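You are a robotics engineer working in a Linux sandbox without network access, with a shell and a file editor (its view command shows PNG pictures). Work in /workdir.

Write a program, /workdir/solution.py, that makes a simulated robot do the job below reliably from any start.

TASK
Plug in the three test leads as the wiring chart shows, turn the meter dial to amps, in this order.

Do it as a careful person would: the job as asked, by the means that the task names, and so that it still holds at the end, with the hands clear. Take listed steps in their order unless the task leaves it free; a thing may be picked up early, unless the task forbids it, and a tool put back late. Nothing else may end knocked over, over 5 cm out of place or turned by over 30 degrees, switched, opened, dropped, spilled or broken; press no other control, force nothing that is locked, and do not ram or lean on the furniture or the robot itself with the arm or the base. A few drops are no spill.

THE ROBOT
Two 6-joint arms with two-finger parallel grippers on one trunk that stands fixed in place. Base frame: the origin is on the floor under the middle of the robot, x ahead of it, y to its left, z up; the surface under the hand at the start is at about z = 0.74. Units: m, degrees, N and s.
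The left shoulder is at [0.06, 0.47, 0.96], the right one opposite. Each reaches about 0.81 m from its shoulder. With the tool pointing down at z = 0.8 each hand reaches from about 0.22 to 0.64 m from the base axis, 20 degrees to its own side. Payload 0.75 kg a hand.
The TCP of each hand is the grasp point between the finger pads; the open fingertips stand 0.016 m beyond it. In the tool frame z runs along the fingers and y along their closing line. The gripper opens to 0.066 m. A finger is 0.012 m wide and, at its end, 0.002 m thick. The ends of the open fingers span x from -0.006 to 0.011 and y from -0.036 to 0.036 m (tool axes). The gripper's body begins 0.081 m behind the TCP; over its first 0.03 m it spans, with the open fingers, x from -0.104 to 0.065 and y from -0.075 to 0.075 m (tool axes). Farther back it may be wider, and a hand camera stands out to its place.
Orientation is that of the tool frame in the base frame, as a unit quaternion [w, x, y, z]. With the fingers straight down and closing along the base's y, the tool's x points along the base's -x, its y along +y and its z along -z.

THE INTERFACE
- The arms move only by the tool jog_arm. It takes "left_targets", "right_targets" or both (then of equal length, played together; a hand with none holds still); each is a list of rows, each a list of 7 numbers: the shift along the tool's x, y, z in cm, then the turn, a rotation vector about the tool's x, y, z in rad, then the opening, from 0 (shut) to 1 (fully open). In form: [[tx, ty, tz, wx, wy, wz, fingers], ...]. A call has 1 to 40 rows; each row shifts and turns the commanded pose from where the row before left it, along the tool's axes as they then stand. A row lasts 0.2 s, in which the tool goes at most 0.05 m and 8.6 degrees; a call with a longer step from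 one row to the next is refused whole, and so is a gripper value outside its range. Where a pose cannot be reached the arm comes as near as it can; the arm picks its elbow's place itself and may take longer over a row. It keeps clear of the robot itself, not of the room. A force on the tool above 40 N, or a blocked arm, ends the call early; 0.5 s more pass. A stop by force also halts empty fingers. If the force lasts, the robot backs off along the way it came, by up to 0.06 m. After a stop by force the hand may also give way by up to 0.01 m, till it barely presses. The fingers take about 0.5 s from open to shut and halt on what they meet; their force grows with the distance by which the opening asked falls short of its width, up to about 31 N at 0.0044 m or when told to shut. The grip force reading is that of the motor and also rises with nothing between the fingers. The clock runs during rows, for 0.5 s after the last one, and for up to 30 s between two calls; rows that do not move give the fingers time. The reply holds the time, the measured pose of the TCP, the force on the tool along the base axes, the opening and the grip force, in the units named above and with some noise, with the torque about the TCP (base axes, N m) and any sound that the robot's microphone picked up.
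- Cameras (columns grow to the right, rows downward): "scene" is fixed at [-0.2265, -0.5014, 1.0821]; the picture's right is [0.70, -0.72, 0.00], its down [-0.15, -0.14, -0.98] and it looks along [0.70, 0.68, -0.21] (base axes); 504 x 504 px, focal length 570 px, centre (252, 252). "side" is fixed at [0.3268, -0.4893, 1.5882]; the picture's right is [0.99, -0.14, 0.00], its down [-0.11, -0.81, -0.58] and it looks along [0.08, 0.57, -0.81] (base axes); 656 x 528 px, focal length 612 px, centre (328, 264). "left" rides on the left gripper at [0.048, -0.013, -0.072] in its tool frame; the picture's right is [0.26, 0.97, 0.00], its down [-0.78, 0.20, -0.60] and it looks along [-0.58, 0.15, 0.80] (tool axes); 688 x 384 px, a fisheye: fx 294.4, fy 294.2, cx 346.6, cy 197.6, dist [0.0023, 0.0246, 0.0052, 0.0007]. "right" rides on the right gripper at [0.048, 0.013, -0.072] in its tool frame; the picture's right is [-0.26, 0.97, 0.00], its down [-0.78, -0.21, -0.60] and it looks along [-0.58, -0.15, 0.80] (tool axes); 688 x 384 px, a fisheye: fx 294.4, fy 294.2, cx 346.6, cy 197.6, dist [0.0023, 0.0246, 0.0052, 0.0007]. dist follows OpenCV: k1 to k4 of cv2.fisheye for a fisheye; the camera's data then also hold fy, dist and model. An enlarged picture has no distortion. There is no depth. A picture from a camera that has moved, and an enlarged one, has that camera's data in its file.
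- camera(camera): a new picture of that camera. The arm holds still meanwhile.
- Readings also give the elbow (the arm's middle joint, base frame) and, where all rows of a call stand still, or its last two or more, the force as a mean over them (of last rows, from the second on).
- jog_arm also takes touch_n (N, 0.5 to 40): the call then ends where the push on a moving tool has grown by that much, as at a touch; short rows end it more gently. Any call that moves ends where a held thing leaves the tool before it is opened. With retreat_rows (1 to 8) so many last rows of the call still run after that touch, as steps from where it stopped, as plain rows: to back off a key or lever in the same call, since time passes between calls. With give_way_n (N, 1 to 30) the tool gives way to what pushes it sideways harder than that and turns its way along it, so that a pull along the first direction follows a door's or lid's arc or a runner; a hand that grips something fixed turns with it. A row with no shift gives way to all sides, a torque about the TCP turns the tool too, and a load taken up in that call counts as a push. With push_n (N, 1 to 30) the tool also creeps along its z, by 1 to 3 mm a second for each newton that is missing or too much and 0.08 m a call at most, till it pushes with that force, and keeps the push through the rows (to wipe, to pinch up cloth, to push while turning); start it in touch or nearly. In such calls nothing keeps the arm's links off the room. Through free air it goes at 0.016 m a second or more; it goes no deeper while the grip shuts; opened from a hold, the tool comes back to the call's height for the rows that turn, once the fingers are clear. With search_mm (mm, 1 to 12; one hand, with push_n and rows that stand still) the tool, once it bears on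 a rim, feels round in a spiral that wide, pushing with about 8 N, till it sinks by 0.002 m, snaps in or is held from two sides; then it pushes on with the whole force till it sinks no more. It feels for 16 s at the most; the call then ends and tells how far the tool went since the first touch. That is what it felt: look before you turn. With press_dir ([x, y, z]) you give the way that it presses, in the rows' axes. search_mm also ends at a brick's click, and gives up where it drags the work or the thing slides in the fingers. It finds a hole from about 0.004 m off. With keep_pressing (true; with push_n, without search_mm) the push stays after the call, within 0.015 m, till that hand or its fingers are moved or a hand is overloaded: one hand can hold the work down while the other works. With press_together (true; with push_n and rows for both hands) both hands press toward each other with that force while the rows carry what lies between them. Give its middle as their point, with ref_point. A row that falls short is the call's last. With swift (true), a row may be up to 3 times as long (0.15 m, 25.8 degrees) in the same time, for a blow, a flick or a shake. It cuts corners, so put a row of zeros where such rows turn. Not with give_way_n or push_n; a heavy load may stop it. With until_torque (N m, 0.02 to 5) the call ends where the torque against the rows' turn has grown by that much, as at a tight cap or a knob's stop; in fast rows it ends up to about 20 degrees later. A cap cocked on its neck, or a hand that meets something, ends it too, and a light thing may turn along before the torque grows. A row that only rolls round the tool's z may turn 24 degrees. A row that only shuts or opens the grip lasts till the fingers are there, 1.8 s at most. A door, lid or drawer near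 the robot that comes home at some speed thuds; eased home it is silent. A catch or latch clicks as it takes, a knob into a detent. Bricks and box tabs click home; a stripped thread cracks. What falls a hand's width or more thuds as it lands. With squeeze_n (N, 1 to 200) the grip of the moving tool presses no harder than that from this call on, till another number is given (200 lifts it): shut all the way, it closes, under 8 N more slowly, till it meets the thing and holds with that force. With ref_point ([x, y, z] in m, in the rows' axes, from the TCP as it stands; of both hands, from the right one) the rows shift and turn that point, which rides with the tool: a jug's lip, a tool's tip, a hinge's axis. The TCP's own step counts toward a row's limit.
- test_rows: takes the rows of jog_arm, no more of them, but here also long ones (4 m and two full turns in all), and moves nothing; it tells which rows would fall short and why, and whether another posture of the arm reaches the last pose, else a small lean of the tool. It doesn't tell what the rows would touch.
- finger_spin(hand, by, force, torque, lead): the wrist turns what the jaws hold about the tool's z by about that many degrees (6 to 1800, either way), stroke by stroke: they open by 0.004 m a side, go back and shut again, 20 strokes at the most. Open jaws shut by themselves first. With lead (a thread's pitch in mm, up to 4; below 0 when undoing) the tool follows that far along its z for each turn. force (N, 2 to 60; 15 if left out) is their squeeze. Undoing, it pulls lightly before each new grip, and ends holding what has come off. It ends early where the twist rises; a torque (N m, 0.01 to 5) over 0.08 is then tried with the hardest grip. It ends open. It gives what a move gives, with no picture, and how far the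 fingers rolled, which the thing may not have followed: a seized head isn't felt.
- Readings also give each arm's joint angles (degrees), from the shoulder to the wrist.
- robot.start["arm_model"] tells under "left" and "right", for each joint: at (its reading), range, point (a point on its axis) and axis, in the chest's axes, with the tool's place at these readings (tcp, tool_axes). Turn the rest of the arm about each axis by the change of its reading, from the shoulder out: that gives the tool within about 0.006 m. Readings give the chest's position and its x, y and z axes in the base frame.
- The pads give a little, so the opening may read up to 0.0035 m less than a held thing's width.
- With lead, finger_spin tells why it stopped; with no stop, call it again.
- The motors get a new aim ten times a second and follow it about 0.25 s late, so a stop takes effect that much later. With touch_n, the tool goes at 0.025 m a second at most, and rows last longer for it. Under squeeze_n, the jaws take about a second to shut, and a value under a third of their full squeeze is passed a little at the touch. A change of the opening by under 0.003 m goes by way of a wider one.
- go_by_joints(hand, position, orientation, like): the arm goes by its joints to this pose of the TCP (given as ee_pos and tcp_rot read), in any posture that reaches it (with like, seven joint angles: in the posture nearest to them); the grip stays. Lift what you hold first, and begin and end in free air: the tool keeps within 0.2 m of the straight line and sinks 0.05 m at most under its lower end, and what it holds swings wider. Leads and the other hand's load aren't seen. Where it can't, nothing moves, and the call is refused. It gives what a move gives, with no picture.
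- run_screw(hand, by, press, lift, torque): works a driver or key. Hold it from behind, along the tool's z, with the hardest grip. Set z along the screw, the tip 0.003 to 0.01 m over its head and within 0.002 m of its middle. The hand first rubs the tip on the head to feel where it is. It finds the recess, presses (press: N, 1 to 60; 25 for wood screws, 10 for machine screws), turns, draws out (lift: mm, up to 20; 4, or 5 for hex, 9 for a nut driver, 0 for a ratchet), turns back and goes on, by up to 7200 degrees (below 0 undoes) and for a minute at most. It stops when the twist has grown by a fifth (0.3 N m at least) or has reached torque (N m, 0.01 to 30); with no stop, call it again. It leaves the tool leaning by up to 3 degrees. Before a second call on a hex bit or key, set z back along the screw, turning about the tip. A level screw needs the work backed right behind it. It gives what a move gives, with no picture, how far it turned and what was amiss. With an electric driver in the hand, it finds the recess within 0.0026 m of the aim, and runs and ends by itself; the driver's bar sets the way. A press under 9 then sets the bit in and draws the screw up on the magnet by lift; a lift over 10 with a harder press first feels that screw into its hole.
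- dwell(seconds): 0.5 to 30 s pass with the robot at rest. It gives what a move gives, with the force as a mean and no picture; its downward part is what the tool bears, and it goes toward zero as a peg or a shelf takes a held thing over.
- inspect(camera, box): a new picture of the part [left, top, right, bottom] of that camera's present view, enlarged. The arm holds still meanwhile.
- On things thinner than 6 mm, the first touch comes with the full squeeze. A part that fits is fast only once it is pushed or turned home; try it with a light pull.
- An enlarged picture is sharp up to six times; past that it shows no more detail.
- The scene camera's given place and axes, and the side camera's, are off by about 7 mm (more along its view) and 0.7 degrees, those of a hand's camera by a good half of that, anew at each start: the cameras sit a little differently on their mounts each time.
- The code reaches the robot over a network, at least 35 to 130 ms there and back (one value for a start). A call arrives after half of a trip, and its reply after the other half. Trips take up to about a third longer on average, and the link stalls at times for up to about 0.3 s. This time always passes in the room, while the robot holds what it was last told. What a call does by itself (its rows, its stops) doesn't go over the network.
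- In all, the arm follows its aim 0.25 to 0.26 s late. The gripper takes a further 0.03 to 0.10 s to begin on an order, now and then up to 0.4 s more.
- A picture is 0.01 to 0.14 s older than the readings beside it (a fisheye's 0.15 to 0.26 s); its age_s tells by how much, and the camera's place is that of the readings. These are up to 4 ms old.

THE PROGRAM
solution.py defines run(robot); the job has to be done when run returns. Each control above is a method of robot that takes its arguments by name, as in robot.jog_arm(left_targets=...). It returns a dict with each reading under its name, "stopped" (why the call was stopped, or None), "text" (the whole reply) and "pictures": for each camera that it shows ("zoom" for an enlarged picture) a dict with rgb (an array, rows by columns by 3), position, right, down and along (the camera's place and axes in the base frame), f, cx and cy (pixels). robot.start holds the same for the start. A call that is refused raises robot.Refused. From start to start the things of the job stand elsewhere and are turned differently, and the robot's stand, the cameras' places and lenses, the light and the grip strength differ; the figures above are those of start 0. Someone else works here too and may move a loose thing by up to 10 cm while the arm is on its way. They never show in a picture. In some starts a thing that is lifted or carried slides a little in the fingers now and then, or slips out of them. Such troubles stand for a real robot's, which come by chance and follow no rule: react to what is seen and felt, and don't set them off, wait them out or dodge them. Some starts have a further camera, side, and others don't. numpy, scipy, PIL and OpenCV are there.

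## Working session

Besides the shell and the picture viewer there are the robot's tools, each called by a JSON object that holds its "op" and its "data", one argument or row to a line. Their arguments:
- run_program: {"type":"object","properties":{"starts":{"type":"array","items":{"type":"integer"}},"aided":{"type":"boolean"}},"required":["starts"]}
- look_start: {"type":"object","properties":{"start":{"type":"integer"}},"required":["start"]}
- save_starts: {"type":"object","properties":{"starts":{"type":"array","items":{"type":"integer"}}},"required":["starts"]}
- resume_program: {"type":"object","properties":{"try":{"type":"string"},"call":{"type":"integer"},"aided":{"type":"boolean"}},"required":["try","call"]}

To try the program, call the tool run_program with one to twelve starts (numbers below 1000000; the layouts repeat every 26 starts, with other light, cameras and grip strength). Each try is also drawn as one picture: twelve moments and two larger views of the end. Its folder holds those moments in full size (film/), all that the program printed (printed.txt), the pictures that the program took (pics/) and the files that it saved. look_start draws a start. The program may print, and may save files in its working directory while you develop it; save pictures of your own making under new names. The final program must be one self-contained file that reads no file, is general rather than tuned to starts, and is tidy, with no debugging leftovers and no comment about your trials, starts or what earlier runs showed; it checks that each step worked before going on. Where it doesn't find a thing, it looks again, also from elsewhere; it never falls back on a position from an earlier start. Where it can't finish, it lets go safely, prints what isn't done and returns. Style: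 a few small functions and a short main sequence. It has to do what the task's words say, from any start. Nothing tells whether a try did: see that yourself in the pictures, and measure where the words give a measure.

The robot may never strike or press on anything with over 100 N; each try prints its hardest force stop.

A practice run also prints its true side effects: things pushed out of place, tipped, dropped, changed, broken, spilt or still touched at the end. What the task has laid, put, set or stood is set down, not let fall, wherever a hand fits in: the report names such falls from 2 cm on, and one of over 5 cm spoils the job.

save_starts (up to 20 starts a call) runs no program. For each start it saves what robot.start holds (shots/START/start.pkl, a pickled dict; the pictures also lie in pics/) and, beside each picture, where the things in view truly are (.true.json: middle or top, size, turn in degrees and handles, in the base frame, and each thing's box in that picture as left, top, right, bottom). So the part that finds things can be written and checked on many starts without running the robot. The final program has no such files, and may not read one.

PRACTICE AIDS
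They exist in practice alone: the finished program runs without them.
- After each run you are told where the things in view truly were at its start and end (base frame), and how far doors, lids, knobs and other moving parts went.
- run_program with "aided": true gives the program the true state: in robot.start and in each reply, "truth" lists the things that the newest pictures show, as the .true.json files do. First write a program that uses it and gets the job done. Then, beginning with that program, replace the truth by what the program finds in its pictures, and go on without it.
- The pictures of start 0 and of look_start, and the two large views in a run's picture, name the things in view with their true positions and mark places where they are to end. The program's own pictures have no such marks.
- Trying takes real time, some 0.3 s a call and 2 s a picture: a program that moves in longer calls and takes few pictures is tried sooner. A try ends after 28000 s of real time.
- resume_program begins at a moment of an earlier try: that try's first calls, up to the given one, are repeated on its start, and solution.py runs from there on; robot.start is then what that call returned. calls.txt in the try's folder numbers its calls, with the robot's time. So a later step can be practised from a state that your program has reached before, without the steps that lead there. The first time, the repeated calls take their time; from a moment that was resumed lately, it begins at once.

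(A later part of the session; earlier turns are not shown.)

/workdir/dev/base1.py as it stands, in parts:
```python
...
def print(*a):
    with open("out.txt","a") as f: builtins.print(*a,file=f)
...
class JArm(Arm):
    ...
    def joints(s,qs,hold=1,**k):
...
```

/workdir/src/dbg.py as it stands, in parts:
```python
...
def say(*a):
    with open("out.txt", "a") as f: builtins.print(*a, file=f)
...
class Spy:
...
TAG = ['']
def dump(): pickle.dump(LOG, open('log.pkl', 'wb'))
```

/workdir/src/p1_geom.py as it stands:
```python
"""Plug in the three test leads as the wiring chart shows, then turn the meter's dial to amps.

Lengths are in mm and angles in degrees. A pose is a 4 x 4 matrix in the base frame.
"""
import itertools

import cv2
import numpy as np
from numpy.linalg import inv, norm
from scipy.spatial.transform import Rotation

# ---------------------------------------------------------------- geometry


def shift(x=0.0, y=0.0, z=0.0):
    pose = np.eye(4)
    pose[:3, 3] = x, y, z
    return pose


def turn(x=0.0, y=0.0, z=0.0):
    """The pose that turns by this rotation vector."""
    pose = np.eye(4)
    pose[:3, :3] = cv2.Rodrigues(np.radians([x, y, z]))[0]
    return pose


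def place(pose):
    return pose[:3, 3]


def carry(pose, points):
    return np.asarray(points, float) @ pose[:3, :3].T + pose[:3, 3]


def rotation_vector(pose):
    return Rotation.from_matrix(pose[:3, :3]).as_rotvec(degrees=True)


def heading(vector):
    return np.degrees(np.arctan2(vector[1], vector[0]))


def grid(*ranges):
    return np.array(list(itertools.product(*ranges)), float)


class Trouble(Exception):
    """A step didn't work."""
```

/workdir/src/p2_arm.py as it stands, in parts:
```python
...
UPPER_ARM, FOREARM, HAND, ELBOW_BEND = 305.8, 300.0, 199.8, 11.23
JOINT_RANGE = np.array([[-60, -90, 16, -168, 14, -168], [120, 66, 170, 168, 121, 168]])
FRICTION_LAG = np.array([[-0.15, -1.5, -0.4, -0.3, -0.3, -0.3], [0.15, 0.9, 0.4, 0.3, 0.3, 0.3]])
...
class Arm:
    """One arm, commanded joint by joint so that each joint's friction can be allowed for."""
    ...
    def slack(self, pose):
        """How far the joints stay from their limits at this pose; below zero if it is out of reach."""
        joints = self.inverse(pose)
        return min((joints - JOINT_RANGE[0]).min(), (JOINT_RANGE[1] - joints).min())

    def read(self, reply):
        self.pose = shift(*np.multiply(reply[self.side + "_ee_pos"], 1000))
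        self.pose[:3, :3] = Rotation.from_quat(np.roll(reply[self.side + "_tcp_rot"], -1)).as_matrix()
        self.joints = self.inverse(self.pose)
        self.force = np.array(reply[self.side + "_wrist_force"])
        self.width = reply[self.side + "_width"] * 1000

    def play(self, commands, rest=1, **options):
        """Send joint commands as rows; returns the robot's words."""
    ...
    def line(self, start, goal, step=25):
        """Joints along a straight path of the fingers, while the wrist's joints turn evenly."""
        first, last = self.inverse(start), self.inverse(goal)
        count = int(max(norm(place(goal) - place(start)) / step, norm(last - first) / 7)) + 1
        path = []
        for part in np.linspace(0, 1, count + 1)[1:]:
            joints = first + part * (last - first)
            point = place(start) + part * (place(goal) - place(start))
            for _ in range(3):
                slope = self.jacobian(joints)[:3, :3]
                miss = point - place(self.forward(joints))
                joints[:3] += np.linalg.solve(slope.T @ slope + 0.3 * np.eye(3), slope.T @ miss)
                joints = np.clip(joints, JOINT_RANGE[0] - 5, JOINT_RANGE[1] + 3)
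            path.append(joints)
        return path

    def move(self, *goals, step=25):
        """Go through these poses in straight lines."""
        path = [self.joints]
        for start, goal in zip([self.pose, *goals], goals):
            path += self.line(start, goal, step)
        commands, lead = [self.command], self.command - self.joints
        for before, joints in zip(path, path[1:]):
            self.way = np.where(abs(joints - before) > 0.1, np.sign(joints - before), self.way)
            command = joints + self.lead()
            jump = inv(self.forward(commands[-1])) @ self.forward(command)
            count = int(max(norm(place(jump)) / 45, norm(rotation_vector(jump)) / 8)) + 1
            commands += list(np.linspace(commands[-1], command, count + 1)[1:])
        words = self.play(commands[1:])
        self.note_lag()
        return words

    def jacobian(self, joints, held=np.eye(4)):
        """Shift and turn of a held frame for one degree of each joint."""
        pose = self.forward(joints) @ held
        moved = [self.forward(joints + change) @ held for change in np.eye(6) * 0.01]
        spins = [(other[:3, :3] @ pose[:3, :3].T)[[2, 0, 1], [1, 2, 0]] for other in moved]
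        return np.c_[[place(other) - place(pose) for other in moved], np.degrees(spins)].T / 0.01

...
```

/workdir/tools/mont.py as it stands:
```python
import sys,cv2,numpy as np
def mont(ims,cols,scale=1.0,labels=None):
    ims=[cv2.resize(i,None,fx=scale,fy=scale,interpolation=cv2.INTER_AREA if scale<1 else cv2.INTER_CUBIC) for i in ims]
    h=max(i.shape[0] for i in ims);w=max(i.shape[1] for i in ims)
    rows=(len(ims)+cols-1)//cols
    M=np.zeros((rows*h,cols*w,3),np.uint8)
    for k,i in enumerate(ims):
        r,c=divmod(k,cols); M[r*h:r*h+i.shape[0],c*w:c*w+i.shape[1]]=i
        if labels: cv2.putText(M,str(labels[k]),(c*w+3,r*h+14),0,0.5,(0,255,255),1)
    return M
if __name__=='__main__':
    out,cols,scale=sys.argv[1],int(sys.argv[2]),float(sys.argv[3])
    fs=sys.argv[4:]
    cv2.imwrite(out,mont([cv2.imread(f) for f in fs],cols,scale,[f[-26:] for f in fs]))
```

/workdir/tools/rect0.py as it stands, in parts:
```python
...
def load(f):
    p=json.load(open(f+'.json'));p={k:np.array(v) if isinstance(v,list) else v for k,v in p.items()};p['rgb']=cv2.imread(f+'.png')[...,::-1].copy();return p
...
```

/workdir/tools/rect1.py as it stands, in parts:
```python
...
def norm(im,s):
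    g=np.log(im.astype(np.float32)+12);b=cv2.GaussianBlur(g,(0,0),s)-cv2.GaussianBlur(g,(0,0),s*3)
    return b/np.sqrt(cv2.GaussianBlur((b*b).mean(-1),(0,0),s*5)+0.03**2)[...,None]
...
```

{"op": "run_program", "data": {
  "starts": [0],
  "aided": true
}}

```text
start 0: the program ran to its end; ended at 24 s after 29 calls; force stops 0; side effects: red plug b is still touched; picture: runs/013_start0/film.png
truly, at the start (base frame, m): red test lead middle [0.312, 0.105, 0.743]; red banana plug middle [0.323, 0.367, 0.746], turned -87.0 degrees; red banana plug middle [0.301, -0.157, 0.746], turned -109.0 degrees; yellow test lead middle [0.389, 0.172, 0.743]; yellow banana plug middle [0.388, 0.369, 0.746], turned -72.0 degrees; yellow banana plug middle [0.391, -0.025, 0.746], turned -103.0 degrees; black test lead middle [0.432, 0.073, 0.743]; black banana plug middle [0.468, 0.288, 0.746], turned 102.0 degrees; black banana plug middle [0.367, -0.134, 0.746], turned 59.0 degrees; meter dial middle [0.58, -0.086, 0.782], turned to 0.0 degrees (shut 0.0, open 135.0); bench supply middle [0.59, 0.278, 0.81], turned -96.0 degrees; test jig middle [0.567, 0.085, 0.759], turned -103.0 degrees; teal microscope camera middle [0.353, 0.448, 0.759], turned -84.0 degrees; orange multimeter middle [0.591, -0.089, 0.758], turned -102.0 degrees; rubber eye cup middle [0.422, 0.472, 0.747], turned -90.0 degrees; eyepiece middle [0.488, 0.472, 0.764], turned -90.0 degrees
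truly, at the end (base frame, m): red test lead middle [0.458, 0.122, 0.787]; red banana plug middle [0.334, 0.34, 0.746], turned 19.0 degrees; red banana plug middle [0.536, -0.057, 0.808], turned -173.0 degrees; yellow test lead middle [0.389, 0.172, 0.743]; yellow banana plug middle [0.388, 0.369, 0.746], turned -73.0 degrees; yellow banana plug middle [0.391, -0.025, 0.746], turned -101.0 degrees; black test lead middle [0.432, 0.073, 0.743]; black banana plug middle [0.468, 0.288, 0.746], turned 102.0 degrees; black banana plug middle [0.367, -0.134, 0.746], turned 59.0 degrees; meter dial middle [0.58, -0.086, 0.782], turned to 0.0 degrees (shut 0.0, open 135.0); orange multimeter middle [0.591, -0.089, 0.758], turned -102.0 degrees; test jig middle [0.567, 0.085, 0.759], turned -103.0 degrees; teal microscope camera middle [0.353, 0.448, 0.759], turned -84.0 degrees; wiring chart middle [0.825, 0.083, 0.873], turned -89.0 degrees; bench supply middle [0.59, 0.278, 0.81], turned -96.0 degrees; red column knob middle [0.353, 0.517, 0.748], turned -90.0 degrees
truly, parts that move: meter dial turns from 0 (shut) to 135 (open) degrees: 0 at the start, 0 to 0 on the way, 0 at the end
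```

```bash
cd /workdir && D=$(ls -d runs/* | tail -1); grep -v " pic " $D/out.txt | cut -c1-330; python3 tools/mont.py v/a.png 4 0.6 $(ls $D/pics/*zoom.png) $(ls $D/pics/*scene.png | tail -1) ; python3 tools/mont.py v/b.png 2 1 $(ls $D/pics/*right.png | tail -4)
```

```text
760 right hand would fall short: row 8, 9, 10, 11, 12, 13, 14, 15, 16, 17, 18, 19, 20, 21 (row 8: the arm would meet the robot's body; short by 0.011 m and 0.0 degrees; no clear posture reaches the last pose from here)
800 right hand would fall short: row 11, 12, 13, 14, 15, 16, 17, 18, 19, 20, 21 (row 11: the arm would meet the robot's body; short by 0.004 m and 0.0 degrees; no clear posture reaches the last pose from here)
850 every row is in reach
900 every row is in reach
   #5 l11 t=3.2 rt=2 p=[ 247.9  401.2 1054.1] q=[ 20 -31 120   0  90  19] F=[ 7.6 -3.9  3.8] w=65.9  
   #6 r14 t=6.6 rt=4 p=[ 301.1 -146.3  855.8] q=[ 61  41  75 -16  98 -24] F=[ -7.6 -15.2   1.3] w=40.0  
   #8 r4 t=8.2 rt=6 p=[ 301.8 -144.9  782.5] q=[ 61  49  76 -16  90 -21] F=[0.5 0.9 4.1] w=40.0  
   #11 r5 t=9.9 rt=8 p=[ 301.7 -144.8  753.8] q=[ 61  52  76 -16  87 -21] F=[ -7.  -12.3   6. ] w=40.0  
   #12 r1 t=10.9 rt=9 p=[ 301.6 -144.5  753.8] q=[ 61  52  76 -16  87 -21] F=[ -7.2 -12.5   6.8] w=10.9  
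   #14 r5 t=12.7 rt=12 p=[ 300.9 -146.5  832.8] q=[ 61  43  76 -16  96 -24] F=[-2.3 -2.5 -7.4] w=10.9  
   #16 r24 t=18.2 rt=21 p=[498.2 -54.6 840.5] q=[ 54  41  86 -74  34 102] F=[ -9.5 -10.8   3.5] w=10.9  
   #21 r4 t=20.0 rt=26 p=[519.6 -51.4 827.9] q=[ 52  45  81 -74  33 100] F=[-10.  -11.4   4.8] w=10.9  
   #24 r2 t=21.2 rt=29 p=[520.5 -51.6 825. ] q=[ 52  46  81 -74  33 100] F=[ -7.8 -12.9   4.4] w=10.9  
err [ 0.   0.5 -0.5] [-0.06, 0.7, -0.63, -0.4, 0.05, -0.05]
   #25 r2 t=22.2 rt=31 p=[520.8 -50.1 824.4] q=[ 52  46  81 -74  33 100] F=[-5.9 -5.1  4.9] w=10.9  
err [-2.4 -0.9 -1.1] [-0.15, 0.73, -0.33, -0.38, -0.22, 0.03]
   #26 r2 t=23.2 rt=33 p=[520.  -51.3 817.2] q=[ 52  46  81 -74  33 100] F=[ -9.3 -10.1   4.8] w=10.9  
err [1.9 0.5 0.3] [-0.11, 0.54, -0.27, -0.58, -0.15, 0.52]
   #27 r2 t=24.2 rt=34 p=[520.4 -50.3 817.6] q=[ 52  46  81 -74  33 101] F=[-4.1 -4.7  3.8] w=10.9  
err [-1.5 -1.  -0.3] [-0.04, 0.74, -0.32, -0.66, 0.2, 0.46]
```

View /workdir/v/a.png

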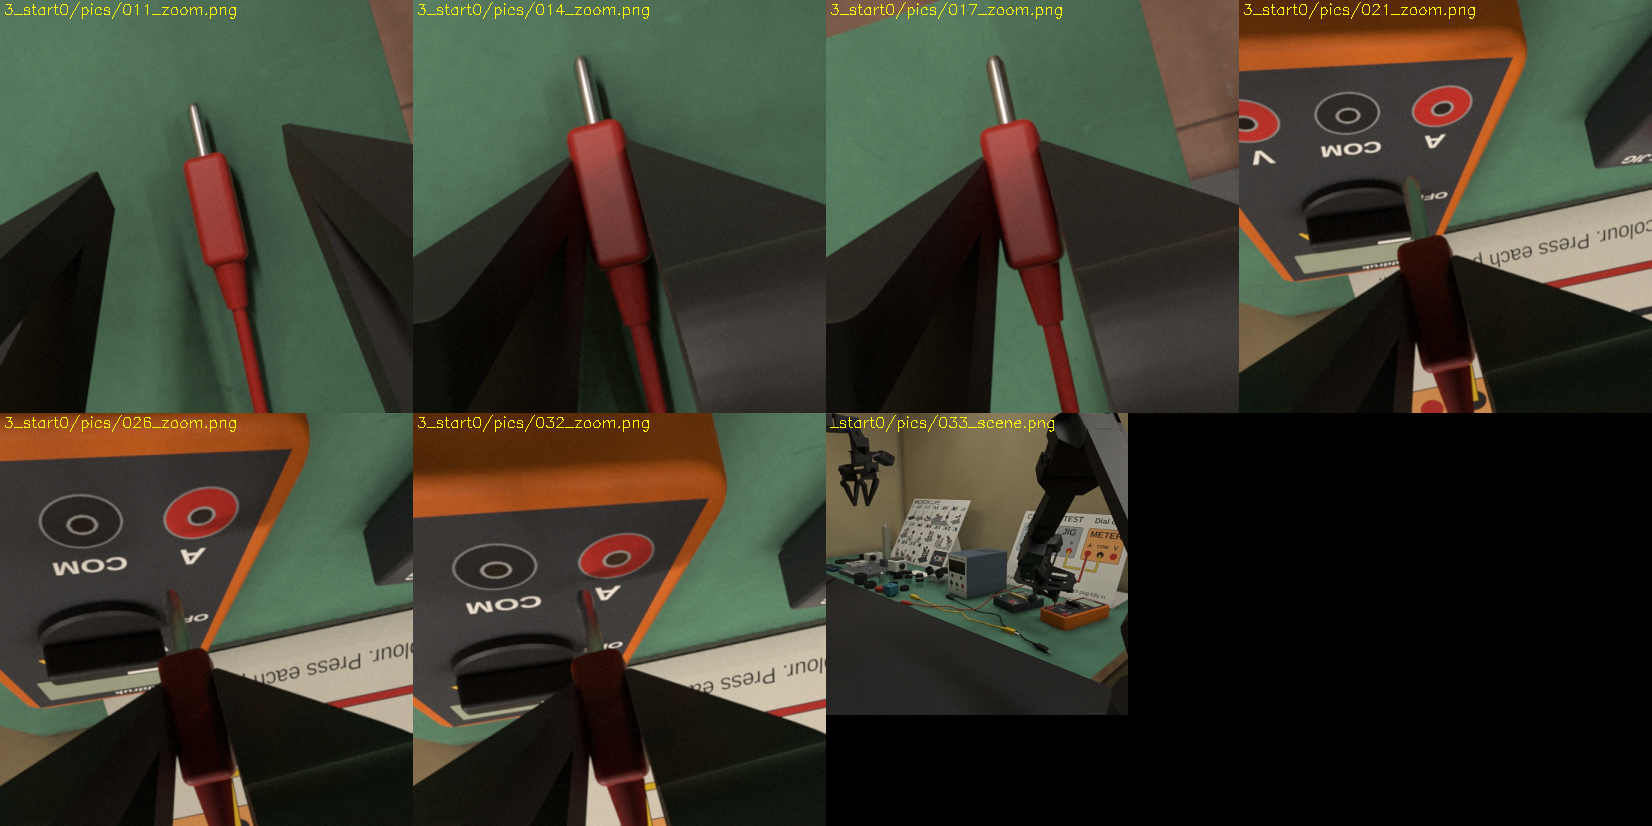

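View /workdir/v/b.png

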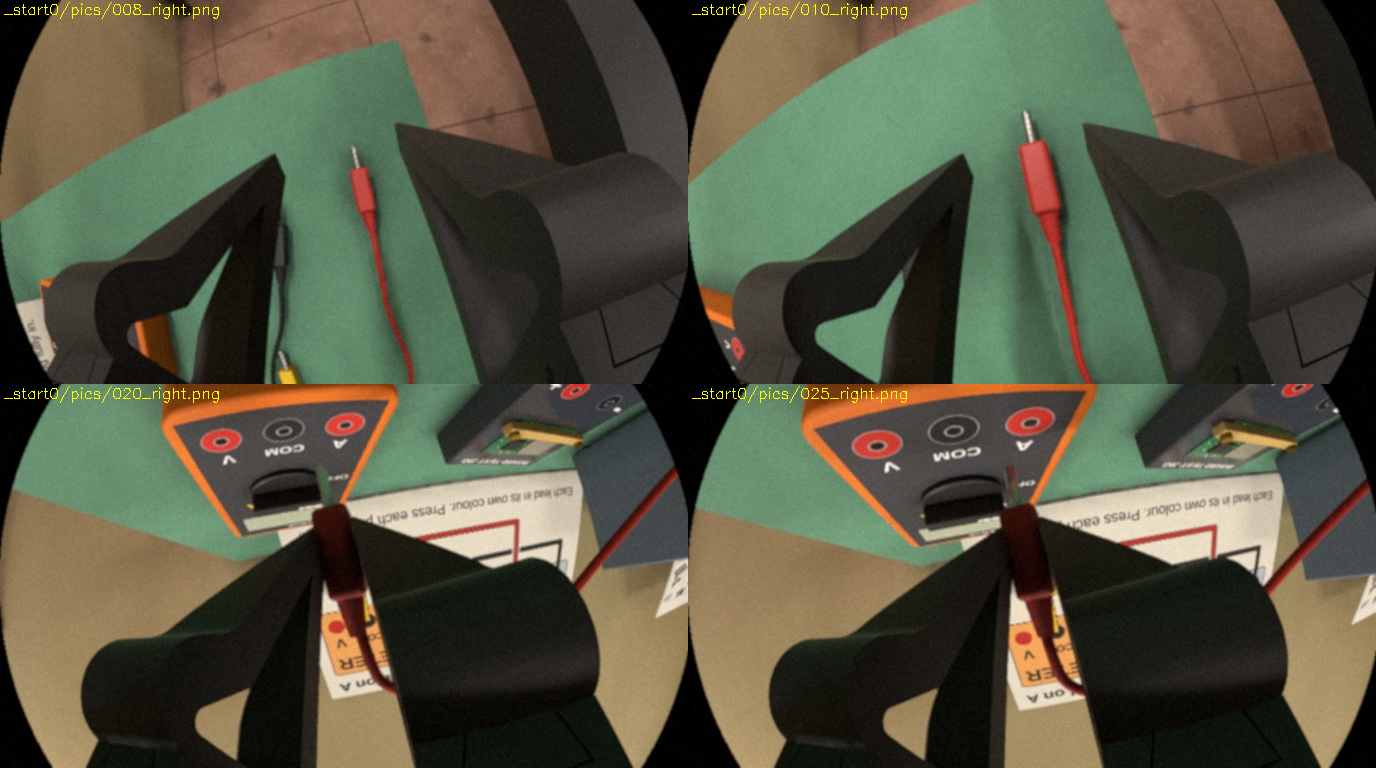

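```bash
cd /workdir && cat > src/x2.py <<'E'
def G(lean): return shift(-3)@turn(y=-lean)@turn(x=180)@shift(z=-13)
def run(robot):
    robot=Spy(robot);L,R=Arm(robot,'left'),Arm(robot,'right');D=[]
    L.move(shift(250,400,1050)@turn(y=180))
    R.opening=12
    R.move(shift(500,-100,880)@turn(z=190)@turn(y=90)@G(38))
    R.play([],rest=5)
    for j,step,n in((1,.15,(14,0)),(0,.1,(10,10)),(2,.15,(12,12)),(4,.2,(8,8)),(3,.3,(8,8)),(5,.3,(6,6)),(1,-.3,(12,14))):
        for s in [1]*n[0]+[-1]*n[1]:
            R.play([R.command+np.eye(6)[j]*step*s],rest=0)
            tau=-R.jacobian(R.joints).T@np.r_[R.force/1000*57.3,robot.last['right_wrist_torque']]
            D.append((j,R.command.copy(),R.joints.copy(),np.delete(robot.last['right_joint angles'],2),place(R.pose).copy(),tau))
    pickle.dump(D,open('id.pkl','wb'))
E
cat src/p1_geom.py src/p2_arm.py src/dbg.py src/x2.py > solution.py; python3 -c "import matplotlib; print(matplotlib.__version__)"
```

```text
Traceback (most recent call last):
  File "<string>", line 1, in <module>
    import matplotlib; print(matplotlib.__version__)
    ^^^^^^^^^^^^^^^^^
ModuleNotFoundError: No module named 'matplotlib'
```

{"op": "run_program", "data": {
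  "starts": [1],
  "aided": true
}}

```text
start 1: the program ran to its end; ended at 112 s after 131 calls; force stops 0; side effects: none; picture: runs/014_start1/film.png
truly, at the start (base frame, m): red test lead middle [0.248, 0.059, 0.743]; red banana plug middle [0.25, 0.321, 0.746], turned -85.0 degrees; red banana plug middle [0.246, -0.203, 0.746], turned -107.0 degrees; yellow test lead middle [0.341, -0.027, 0.743]; yellow banana plug middle [0.333, 0.169, 0.746], turned -70.0 degrees; yellow banana plug middle [0.349, -0.225, 0.746], turned -101.0 degrees; black test lead middle [0.396, 0.108, 0.743]; black banana plug middle [0.365, 0.323, 0.746], turned -68.0 degrees; black banana plug middle [0.429, -0.106, 0.746], turned -104.0 degrees; meter dial middle [0.556, -0.094, 0.782], turned to 0.0 degrees (shut 0.0, open 135.0); orange multimeter middle [0.568, -0.092, 0.758], turned -80.0 degrees; bench supply middle [0.543, 0.259, 0.81], turned -76.0 degrees; test jig middle [0.551, 0.047, 0.759], turned -96.0 degrees; teal microscope camera middle [0.303, 0.398, 0.759], turned -84.0 degrees
truly, at the end (base frame, m): red test lead middle [0.248, 0.059, 0.743]; red banana plug middle [0.25, 0.321, 0.746], turned -85.0 degrees; red banana plug middle [0.246, -0.203, 0.746], turned -107.0 degrees; yellow test lead middle [0.341, -0.027, 0.743]; yellow banana plug middle [0.333, 0.169, 0.746], turned -70.0 degrees; yellow banana plug middle [0.349, -0.225, 0.746], turned -101.0 degrees; black test lead middle [0.396, 0.108, 0.743]; black banana plug middle [0.365, 0.323, 0.746], turned -68.0 degrees; black banana plug middle [0.429, -0.106, 0.746], turned -104.0 degrees; meter dial middle [0.556, -0.094, 0.782], turned to 0.0 degrees (shut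 0.0, open 135.0); orange multimeter middle [0.568, -0.092, 0.758], turned -80.0 degrees; test jig middle [0.551, 0.047, 0.759], turned -96.0 degrees; teal microscope camera middle [0.303, 0.398, 0.759], turned -84.0 degrees; wiring chart middle [0.786, -0.068, 0.873], turned -90.0 degrees; red column knob middle [0.303, 0.467, 0.748], turned -90.0 degrees; rubber eye cup middle [0.372, 0.422, 0.747], turned -90.0 degrees
truly, parts that move: meter dial turns from 0 (shut) to 135 (open) degrees: 0 at the start, 0 to 0 on the way, 0 at the end
```

```bash
cd /workdir && D=$(ls -d runs/* | tail -1); python3 - <<E
import pickle,numpy as np,itertools
D=pickle.load(open('$D/id.pkl','rb'))
f=lambda a,k=100:' '.join('%4d'%round(x*k) for x in a)
for j,g in itertools.groupby(D,lambda d:d[0]):
    g=list(g);c=np.array([d[1] for d in g]);q=np.array([d[2] for d in g]);r=np.array([d[3] for d in g]);p=np.array([d[4] for d in g]);t=np.array([d[5] for d in g])
    print('joint',j,'others moved',np.ptp(q,axis=0).round(2));print(' cmd',f(c[:,j]-q[0,j]));print(' q  ',f(q[:,j]-q[0,j]));print(' dp ',f(np.linalg.norm(p-p[0],axis=1),10));print(' tau',f(t[:,j],10))
E
```

```text
joint 1 others moved [0.22 1.71 0.2  1.28 0.74 1.26]
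 cmd   35   50   65   80   95  110  125  140  155  170  185  200  215  230
 q      0   16   19   29   54   58   73   92   90  106  122  154  162  171
 dp     0   14   20   24   52   53   62   89   89  102  108  138  145  146
 tau    8   11   19   17   10   10   11    8   18   17   14    6   13   17
joint 0 others moved [0.83 0.24 0.23 1.06 0.42 1.04]
 cmd   13   23   33   43   53   63   73   83   93  103   93   83   73   63   53   43   33   23   13    3
 q      0    4    8   25   42   41   52   58   71   79   81   78   71   63   55   45   27   23   20   -2
 dp     0    8    8   23   37   38   50   55   66   75   78   80   73   69   57   50   32   30   26   22
 tau   10    6    6    7    7    7    8    6   11    7   -5   -3    2    1    7   -2    2    4   -3    4
joint 2 others moved [0.1  0.18 1.61 1.73 0.21 1.78]
 cmd   22   37   52   67   82   97  112  127  142  157  172  187  172  157  142  127  112   97   82   67   52   37   22    7
 q      0   -2   -2   25   24   39   63   94  105  109  128  151  158  159  152  157  150  123  129   94   85   79   60   50
 dp     0    4    3   18   22   28   45   64   70   89  104  120  124  130  134  125  124  117  112   92   91   61   57   51
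 tau    6   10   17   21   19   19   22   21   20   14   24   22   11    0  -20  -10  -28  -28  -30  -25  -23  -10  -29  -30
joint 4 others moved [0.08 0.09 0.4  0.94 1.55 0.71]
 cmd   36   56   76   96  116  136  156  176  156  136  116   96   76   56   36   16
 q      0   56   57   58  106  116  145  145  148  155  149  104  104   80   80   38
 dp     0   14   15   16   38   41   45   47   47   48   53   38   38   29   28   25
 tau  -11   -8   -4   -5   -9   -3   -9   -2   -5   -4   -4    1   -5   -4   -5   -6
joint 3 others moved [0.09 0.06 0.28 2.77 0.37 1.15]
 cmd   27   57   87  117  147  177  207  237  207  177  147  117   87   57   27   -3
 q      0    2  101  122  157  169  227  216  221  277  230  140  136   63   78   21
 dp     0    1   18   30   28   34   36   36   35   41   33   18   18   11   13   14
 tau    0   -1    0   -2   -3   -2   -2   -1   -2   -3   -1    2   -1    1   -2    0
joint 5 others moved [0.08 0.07 0.24 1.16 0.26 1.8 ]
 cmd   66   96  126  156  186  216  186  156  126   96   66   36
 q      0  109   37   45   39  155  155   88   88   88  -23  -25
 dp     0    8    4    5    4    7    7    5    5    5    3    4
 tau    0    0    1    0    0   -1   -1    1    0    0    0    1
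joint 1 others moved [0.08 1.92 0.26 1.38 0.26 1.59]
 cmd  -43  -73 -103 -133 -163 -193 -223 -253 -283 -313 -343 -373 -343 -313 -283 -253 -223 -193 -163 -133 -103  -73  -43  -13   17   47
 q      0    0   -8   -5   -8   -9  -39  -72 -103 -128 -168 -182 -184 -190 -192 -190 -191 -190 -188 -192 -170 -129 -100  -77  -40  -16
 dp     0    0    7   11    4    6   27   72   96  114  162  168  181  184  194  188  188  188  178  176  158  112   84   67   44    9
 tau    0   -6   -6  -10  -22  -25  -31  -29  -28  -32  -30  -35  -16  -23   -9   -7   -1    4    3   15   20   11   11   18   25   21
```

```bash
cd /workdir && python3 - <<E
import pickle,numpy as np,itertools
np.set_printoptions(precision=2,suppress=True,linewidth=200)
D=pickle.load(open('runs/014_start1/id.pkl','rb'))
for d in D[:12]+D[14:22]+D[90:100]: print(d[0],'c',d[1],'r',d[3],'q-r',d[2]-d[3],'p',d[4])
E
```

```text
1 c [ 50.97  30.05  97.35 -75.36  32.14 101.02] r [ 51.1  29.7  97.6 -75.4  32.6 101.1] q-r [ 0.04  0.   -0.03 -0.1   0.02  0.15] p [ 490.5 -102.   886. ]
1 c [ 50.97  30.2   97.35 -75.36  32.14 101.02] r [ 51.1  29.8  97.5 -75.5  32.3 101. ] q-r [-0.01  0.06 -0.02 -0.    0.05  0.1 ] p [ 490.7 -101.2  884.9]
1 c [ 50.97  30.35  97.35 -75.36  32.14 101.02] r [ 51.   29.9  97.5 -75.4  32.1 100.8] q-r [-0.03 -0.01 -0.01  0.01 -0.04  0.12] p [ 491.  -101.3  884.2]
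1 c [ 50.97  30.5   97.35 -75.36  32.14 101.02] r [ 51.   30.   97.5 -75.7  32.  101.2] q-r [-0.02 -0.01 -0.04 -0.07  0.08  0.07] p [ 491.4 -101.1  884. ]
1 c [ 50.97  30.65  97.35 -75.36  32.14 101.02] r [ 51.   30.3  97.5 -75.7  32.  101.1] q-r [-0.08 -0.06  0.05 -0.13 -0.11  0.12] p [ 491.1 -101.5  880.9]
1 c [ 50.97  30.8   97.35 -75.36  32.14 101.02] r [ 51.   30.3  97.4 -75.7  32.  101.1] q-r [-0.05 -0.02  0.1  -0.1  -0.04  0.21] p [ 491.1 -101.4  880.8]
1 c [ 50.97  30.95  97.35 -75.36  32.14 101.02] r [ 51.   30.5  97.4 -75.9  32.  101.3] q-r [-0.07 -0.07  0.03  0.02 -0.02 -0.04] p [ 491.4 -101.4  879.9]
1 c [ 50.97  31.1   97.35 -75.36  32.14 101.02] r [ 51.   30.6  97.4 -75.   32.  100.4] q-r [-0.    0.02  0.08 -0.32  0.12  0.33] p [ 490.2 -102.1  877.1]
1 c [ 50.97  31.25  97.35 -75.36  32.14 101.02] r [ 51.   30.6  97.4 -75.   32.1 100.5] q-r [-0.07  0.    0.05 -0.13 -0.15  0.05] p [ 490.4 -102.   877.1]
1 c [ 50.97  31.4   97.35 -75.36  32.14 101.02] r [ 51.   30.8  97.4 -75.3  32.1 100.8] q-r [-0.08 -0.04  0.06 -0.11 -0.2   0.07] p [ 490.5 -102.   875.8]
1 c [ 50.97  31.55  97.35 -75.36  32.14 101.02] r [ 51.   30.9  97.4 -75.5  32.1 100.9] q-r [-0.04  0.02 -0.02 -0.13 -0.01  0.28] p [ 490.8 -102.   875.2]
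1 c [ 50.97  31.7   97.35 -75.36  32.14 101.02] r [ 51.   31.2  97.3 -75.4  32.1 100.8] q-r [-0.04  0.04  0.07 -0.24 -0.04  0.24] p [ 490.5 -102.2  872.2]
0 c [ 51.07  32.    97.35 -75.36  32.14 101.02] r [ 51.   31.5  97.3 -74.8  32.1 100.2] q-r [-0.06  0.04  0.02 -0.17 -0.05  0.07] p [ 489.8 -102.9  868.6]
0 c [ 51.17  32.    97.35 -75.36  32.14 101.02] r [ 51.   31.6  97.3 -75.2  32.1 100.7] q-r [-0.02  0.   -0.03 -0.25  0.09  0.35] p [ 490.3 -102.6  869.1]
0 c [ 51.27  32.    97.35 -75.36  32.14 101.02] r [ 51.   31.6  97.3 -75.2  32.1 100.7] q-r [ 0.02 -0.03  0.07 -0.42 -0.05  0.5 ] p [ 489.8 -102.2  868.9]
0 c [ 51.37  32.    97.35 -75.36  32.14 101.02] r [ 51.2  31.6  97.3 -75.3  32.1 101.1] q-r [-0.01 -0.02  0.03 -0.28 -0.01  0.21] p [ 488.8 -100.9  869. ]
0 c [ 51.47  32.    97.35 -75.36  32.14 101.02] r [ 51.3  31.6  97.3 -75.3  32.2 101.1] q-r [ 0.06 -0.   -0.   -0.21 -0.02  0.15] p [487.8 -99.8 869. ]
0 c [ 51.57  32.    97.35 -75.36  32.14 101.02] r [ 51.4  31.6  97.3 -75.   32.2 100.4] q-r [-0.05  0.02 -0.06  0.08 -0.04 -0.06] p [ 487.4 -100.   868.3]
0 c [ 51.67  32.    97.35 -75.36  32.14 101.02] r [ 51.5  31.6  97.2 -75.   32.2 100.4] q-r [-0.04 -0.    0.06  0.05 -0.1  -0.03] p [486.6 -99.  868.4]
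0 c [ 51.77  32.    97.35 -75.36  32.14 101.02] r [ 51.5  31.7  97.2 -74.9  32.2 100.4] q-r [ 0.02 -0.09  0.05 -0.04 -0.06  0.01] p [486.3 -98.7 868.3]
5 c [ 50.97  32.    97.35 -75.36  32.14 101.32] r [ 50.9  32.1  97.2 -74.8  32.1 100.3] q-r [ 0.    0.   -0.01 -0.25  0.05  0.36] p [ 490.1 -103.6  864.1]
5 c [ 50.97  32.    97.35 -75.36  32.14 101.62] r [ 50.9  32.1  97.2 -75.3  32.1 101.4] q-r [-0.    0.    0.01 -0.26  0.04  0.35] p [ 490.6 -103.4  864.7]
5 c [ 50.97  32.    97.35 -75.36  32.14 101.92] r [ 50.9  32.1  97.2 -75.   32.1 101.1] q-r [-0.04  0.   -0.07  0.06  0.02 -0.07] p [ 490.4 -103.6  864.3]
5 c [ 50.97  32.    97.35 -75.36  32.14 102.22] r [ 50.8  32.1  97.2 -74.5  32.1 101.1] q-r [ 0.1  -0.02 -0.07  0.05  0.08  0.01] p [ 489.7 -103.8  863.8]
5 c [ 50.97  32.    97.35 -75.36  32.14 102.52] r [ 50.8  32.1  97.1 -74.5  32.1 101.1] q-r [ 0.1  -0.01 -0.01  0.1   0.09 -0.05] p [ 489.8 -103.7  863.9]
5 c [ 50.97  32.    97.35 -75.36  32.14 102.82] r [ 50.8  32.1  97.1 -75.   32.1 102.2] q-r [ 0.05  0.02 -0.01 -0.02  0.05  0.01] p [ 490.7 -103.6  864.5]
5 c [ 50.97  32.    97.35 -75.36  32.14 102.52] r [ 50.8  32.1  97.1 -75.   32.1 102.2] q-r [ 0.05  0.02 -0.01 -0.02  0.05  0.01] p [ 490.7 -103.6  864.5]
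5 c [ 50.97  32.    97.35 -75.36  32.14 102.22] r [ 50.8  32.1  97.1 -74.9  32.1 101.4] q-r [ 0.02 -0.01  0.07 -0.17 -0.08  0.14] p [ 490.6 -103.7  864.3]
5 c [ 50.97  32.    97.35 -75.36  32.14 101.92] r [ 50.8  32.1  97.1 -74.9  32.1 101.3] q-r [ 0.02 -0.01  0.07 -0.17 -0.08  0.24] p [ 490.6 -103.7  864.3]
5 c [ 50.97  32.    97.35 -75.36  32.14 101.62] r [ 50.8  32.1  97.1 -74.9  32.1 101.3] q-r [ 0.02 -0.01  0.07 -0.17 -0.08  0.24] p [ 490.6 -103.7  864.3]
```

```bash
cd /workdir && python3 - <<'E'
s=open('src/p2_arm.py').read()
s=s.replace("JOINT_RANGE = np.array([[-60, -90, 16, -168, 14, -168], [120, 66, 170, 168, 121, 168]])","JOINT_RANGE = np.array([[-60, -100, 20, -173, 6, -173], [120, 68.5, 175, 173, 124, 173]])\nJOINT_RESERVE = np.array([5, 4, 18, 12, 10, 12])")
s=s.replace("return min((joints - JOINT_RANGE[0]).min(), (JOINT_RANGE[1] - joints).min())","return (np.minimum(joints - JOINT_RANGE[0], JOINT_RANGE[1] - joints) - JOINT_RESERVE).min()")
s=s.replace("np.clip(joints, JOINT_RANGE[0] - 5, JOINT_RANGE[1] + 3)","np.clip(joints, *JOINT_RANGE)")
s=s.replace("commands, lead = [self.command], self.command - self.joints","commands = [self.command]")
open('src/p2_arm.py','w').write(s)
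E
cat > src/x3.py <<'E'
def G(lean,side=0): return shift(-3)@turn(x=side)@turn(y=-lean)@turn(x=180)@shift(z=-13)
def hand_points(opening):
    fingers = [grid((-x, 0, x), (-opening / 2 - y, -opening/2, opening/2, opening / 2 + y), [z])
               for x, y, z in ((6, 2, 16), (11, 6, 0), (16, 10, -15), (21, 17, -30), (28, 27, -52))]
    return np.vstack(fingers + [grid((-20, 5, 30), range(-75, 76, 15), (-78, -103)),
        grid((40, 64), (-26, -9, 9, 26), (-73, -100)), grid((-108,-75,-45), (-21, 21), (-98, -130)), grid((-35, 35), (-35, 35), (-150, -200, -240))])
HP=hand_points(24);HM=0.07*norm(HP-[0,0,16],axis=1)
BOX={'supply':((-52,0,-180),(52,140,0)),'jig':((-48,-60,-30),(48,60,0)),'meter':((-47,-91,-36),(47,91,0))}
def clearance(F,T):
    c=[]
    for P,(lo,hi) in [(F[n],BOX[n]) for n in F]+[(np.eye(4),((-500,-420,0),(168,420,825)))]:
        p=carry(inv(P)@T,HP);c.append((np.maximum(lo-p,p-hi).max(1)-HM).min())
    return min(c)
TR={}
def zoom(robot,arm,box,tag):
    TAG[0]=tag;r=robot.inspect(camera=arm.side,box=box)
    for t in r['truth']: TR[t['name'],tuple(np.round(t['centre'],2))]=t
def look(robot,arm,point,dist,tilts):
    for tilt in tilts:
        R=turn(z=heading(point-arm.shoulder)*.7)@turn(y=180-tilt)
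        T=shift(*point)@R@shift(*-(np.array([48,13*arm.sign,-72])+dist*np.array([-.38,-.1*arm.sign,.92])))
        if arm.slack(T)>0: break
    arm.move(T);zoom(robot,arm,[196,0,496,300],'look')
def run(robot):
    robot=Spy(robot);L,R=Arm(robot,'left'),Arm(robot,'right')
    park=lambda a:shift(260,-400*a.sign,1050)@turn(y=180)
    up=lambda T,z:shift(z=max(0,z-T[2,3]))@T
    try:
        for t in robot.start['truth']: TR[t['name'],tuple(np.round(t['centre'],2))]=t
        L.move(park(L))
        for a in(R,L):
            for p,t0 in(((360,-300*a.sign,746),-15),((360,-90*a.sign,746),-15),((560,-20*a.sign,775),10),((560,-220*a.sign,775),10)):
                look(robot,a,np.array(p,float),340,range(t0,41,5))
            a.move(park(a))
        T=list(TR.values());F={}
        for t in T:
            D=shift(*np.multiply(t['centre'][:2],1000),740)@turn(z=t.get('yaw',0))
            if t['name']=='bench supply':F['supply']=D@shift(y=-90)@turn(x=90)
            if t['name']=='test jig':F['jig']=D@shift(z=30)
            if t['name']=='orange multimeter':F['meter']=D@shift(z=36)
        PL=[]
        for c in('black','yellow','red'):
            Ld=[t for t in T if t['name']==c+' test lead']
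            for t in T:
                if t['name']==c+' banana plug' and Ld:
                    p=np.array(t['centre'])*1000;e=min(np.array(Ld[0]['corners'])*1000,key=lambda e:norm(e-p))
                    if all(norm(p-place(o))>8 for _,o in PL): PL.append((c,shift(*p)@turn(z=heading(p-e))))
        for a in(R,L):
            for c,P in PL:
                if (P[1,3]<20)!=(a is R):continue
                o=[(abs(l-38)+abs(s),l,s) for l in(38,25,10,0,-15) for s in(0,-12,12,-25,25) if a.slack(P@G(l,s))>0 and a.slack(shift(z=90)@P@G(l,s))>-8 and min(clearance(F,shift(z=z)@P@G(l,s)) for z in(0,40,90))>8]
                say('PLUG',c,place(P),heading(P[:,0]),min(o,default=None))
                if not o:continue
                g=P@G(*min(o)[1:]);a.opening=50
                a.move(up(a.pose,900),up(g,900),shift(z=90)@g);zoom(robot,a,[216,50,476,310],'high '+c)
                a.opening=30;a.move(shift(z=15)@g);zoom(robot,a,[216,50,476,310],'low '+c)
            for n,xy in(('meter',(-26,-68)),('jig',(-20,-42)),('supply',(30*np.sign(np.sin(PL[0][1][0,3])),38))):
                if n not in F:continue
                o=[]
                for r in range(-75,76,15) if n!='supply' else(-20,-10,0,10,20):
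                    S=F[n]@shift(*xy,15)@turn(z=r+(90 if n=='supply' else -90))@turn(y=90)
                    if a.slack(S@G(38))>3 and a.slack(S@shift(-45,0,15)@G(38))>3 and clearance(F,S@G(38))>0:o.append((abs(r),r,S))
                say('SOCKET',a.side,n,[x[1] for x in o])
                if not o:continue
                S=min(o,key=lambda x:x[0])[2];a.opening=12;h=S@shift(-45,0,15)@G(38)
                a.move(up(a.pose,930),up(h,930),h);zoom(robot,a,[186,0,506,320],'far '+n)
                a.move(S@shift(-32 if n=='supply' else -22)@G(38));zoom(robot,a,[186,0,506,320],'near '+n);a.move(h)
            a.move(up(a.pose,950),park(a))
    finally:
        dump();pickle.dump(list(TR.values()),open('truth.pkl','wb'))
E
cat src/p1_geom.py src/p2_arm.py src/dbg.py src/x3.py > solution.py
```

```text
(no output)
```

{"op": "run_program", "data": {
  "starts": [54,55],
  "aided": true
}}

```text
start 54: the program ran to its end; ended at 125 s after 70 calls; force stops 0; side effects: none; picture: runs/015_start54/film.png
truly, at the start (base frame, m): red test lead middle [0.229, 0.015, 0.743]; red banana plug middle [0.223, 0.277, 0.746], turned -83.0 degrees; red banana plug middle [0.234, -0.247, 0.746], turned -105.0 degrees; yellow test lead middle [0.37, 0.144, 0.743]; yellow banana plug middle [0.383, 0.34, 0.746], turned -75.0 degrees; yellow banana plug middle [0.359, -0.053, 0.746], turned -155.0 degrees; black test lead middle [0.368, -0.02, 0.743]; black banana plug middle [0.294, 0.185, 0.746], turned -153.0 degrees; black banana plug middle [0.423, -0.23, 0.746], turned 24.0 degrees; meter dial middle [0.521, -0.107, 0.782], turned to 0.0 degrees (shut 0.0, open 135.0); test jig middle [0.597, 0.026, 0.759], turned -77.0 degrees; orange multimeter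 middle [0.533, -0.107, 0.758], turned -91.0 degrees; teal microscope camera middle [0.303, 0.398, 0.759], turned -84.0 degrees; bench supply middle [0.656, 0.252, 0.81], turned -63.0 degrees; eyepiece middle [0.438, 0.422, 0.764], turned -90.0 degrees; rubber eye cup middle [0.372, 0.422, 0.747], turned -90.0 degrees
truly, at the end (base frame, m): red test lead middle [0.229, 0.015, 0.743]; red banana plug middle [0.223, 0.277, 0.746], turned -85.0 degrees; red banana plug middle [0.234, -0.247, 0.746], turned -101.0 degrees; yellow test lead middle [0.371, 0.144, 0.743]; yellow banana plug middle [0.383, 0.34, 0.746], turned -91.0 degrees; yellow banana plug middle [0.359, -0.053, 0.746], turned -167.0 degrees; black test lead middle [0.368, -0.02, 0.743]; black banana plug middle [0.294, 0.185, 0.746], turned -149.0 degrees; black banana plug middle [0.425, -0.229, 0.746], turned 42.0 degrees; meter dial middle [0.521, -0.107, 0.782], turned to 0.0 degrees (shut 0.0, open 135.0); teal microscope camera middle [0.303, 0.398, 0.759], turned -84.0 degrees; red column knob middle [0.303, 0.467, 0.748], turned -90.0 degrees; rubber eye cup middle [0.372, 0.422, 0.747], turned -90.0 degrees; short spacer middle [0.303, 0.536, 0.751], turned -97.0 degrees; eyepiece middle [0.438, 0.422, 0.764], turned -90.0 degrees; rubber eye cup middle [0.372, 0.492, 0.747], turned -90.0 degrees
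truly, parts that move: meter dial turns from 0 (shut) to 135 (open) degrees: 0 at the start, 0 to 0 on the way, 0 at the end

start 55: the program ran to its end; ended at 114 s after 63 calls; force stops 0; side effects: none; picture: runs/015_start55/film.png
truly, at the start (base frame, m): red test lead middle [0.244, -0.041, 0.743]; red banana plug middle [0.256, 0.22, 0.746], turned -87.0 degrees; red banana plug middle [0.231, -0.303, 0.746], turned -109.0 degrees; yellow test lead middle [0.382, -0.087, 0.743]; yellow banana plug middle [0.421, 0.106, 0.746], turned -84.0 degrees; yellow banana plug middle [0.344, -0.28, 0.746], turned -114.0 degrees; black test lead middle [0.48, -0.059, 0.756]; black banana plug middle [0.494, 0.155, 0.746], turned -30.0 degrees; black banana plug middle [0.438, -0.275, 0.746], turned 136.0 degrees; meter dial middle [0.56, -0.136, 0.782], turned to 0.0 degrees (shut 0.0, open 135.0); test jig middle [0.529, 0.021, 0.759], turned -68.0 degrees; bench supply middle [0.615, 0.193, 0.81], turned -90.0 degrees; teal microscope camera middle [0.303, 0.348, 0.759], turned -84.0 degrees; orange multimeter middle [0.572, -0.134, 0.758], turned -82.0 degrees; eyepiece middle [0.438, 0.372, 0.764], turned -90.0 degrees; rubber eye cup middle [0.372, 0.372, 0.747], turned -90.0 degrees
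truly, at the end (base frame, m): red test lead middle [0.243, -0.041, 0.743]; red banana plug middle [0.256, 0.221, 0.746], turned -157.0 degrees; red banana plug middle [0.223, -0.303, 0.746], turned 149.0 degrees; yellow test lead middle [0.382, -0.087, 0.743]; yellow banana plug middle [0.421, 0.106, 0.746], turned -84.0 degrees; yellow banana plug middle [0.344, -0.28, 0.746], turned -114.0 degrees; black test lead middle [0.48, -0.059, 0.756]; black banana plug middle [0.494, 0.155, 0.746], turned -30.0 degrees; black banana plug middle [0.438, -0.275, 0.746], turned 136.0 degrees; meter dial middle [0.56, -0.136, 0.782], turned to 0.0 degrees (shut 0.0, open 135.0); teal microscope camera middle [0.303, 0.348, 0.759], turned -84.0 degrees; red column knob middle [0.303, 0.417, 0.748], turned -90.0 degrees; short spacer middle [0.303, 0.485, 0.751], turned -97.0 degrees; rubber eye cup middle [0.372, 0.372, 0.747], turned -90.0 degrees; rubber eye cup middle [0.372, 0.442, 0.747], turned -90.0 degrees; long spacer middle [0.303, 0.555, 0.76], turned -85.0 degrees
truly, parts that move: meter dial turns from 0 (shut) to 135 (open) degrees: 0 at the start, 0 to 0 on the way, 0 at the end
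```

```bash
cd /workdir && for D in $(ls -d runs/* | tail -2); do grep -v "^   #" $D/out.txt; grep "^   #" $D/out.txt | grep -v " pic " | grep "\['" | cut -c1-300; tail -1 $D/out.txt; done; python3 tools/mont.py v/a.png 7 0.38 $(ls $D/pics/*zoom.png)
```

```text
PLUG black [ 423. -230.  746.] -72.89727103094764 (13, 25, 0)
PLUG yellow [359. -53. 746.] -92.12109639666146 (25, 25, 12)
PLUG red [ 234. -247.  746.] -87.87890360333854 (25, 38, -25)
SOCKET right meter [-30, -15, 0, 15, 30, 60, 75]
SOCKET right jig [15]
SOCKET right supply []
PLUG black [294. 185. 746.] 107.10272896905236 (0, 38, 0)
PLUG yellow [383. 340. 746.] 85.76360520094116 (0, 38, 0)
PLUG red [223. 277. 746.] 92.12109639666146 (38, 25, 25)
SOCKET left meter [-75, -30, -15]
SOCKET left jig [-75, -30, -15]
SOCKET left supply [-20, -10, 0, 10, 20]
   #70 l32 t=125.3 rt=91 p=[ 257.2  402.  1051.6] q=[ 19 -29 119   0  89  19] F=[ 7.9 -3.3  1.9] w=12.2  
PLUG black [ 438. -275.  746.] -98.42696902148067 (13, 25, 0)
PLUG yellow [ 344. -280.  746.] -100.88552705465874 (0, 38, 0)
PLUG red [ 231. -303.  746.] -92.12109639666146 (25, 38, -25)
SOCKET right meter [-45, -30, -15, 0, 15, 60, 75]
SOCKET right jig [-15, 0, 60, 75]
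SOCKET right supply []
PLUG black [494. 155. 746.] 83.6598082540901 None
PLUG yellow [421. 106. 746.] 79.11447294534128 (13, 25, 0)
PLUG red [256. 220. 746.] 87.7974018382342 (12, 38, 12)
SOCKET left meter []
SOCKET left jig [-45, -30, -15]
SOCKET left supply [-20, -10, 0]
   #63 l6 t=113.6 rt=81 p=[ 257.8  400.9 1052.3] q=[ 19 -29 119   0  89  18] F=[ 6.6 -4.   3. ] w=12.0  
```

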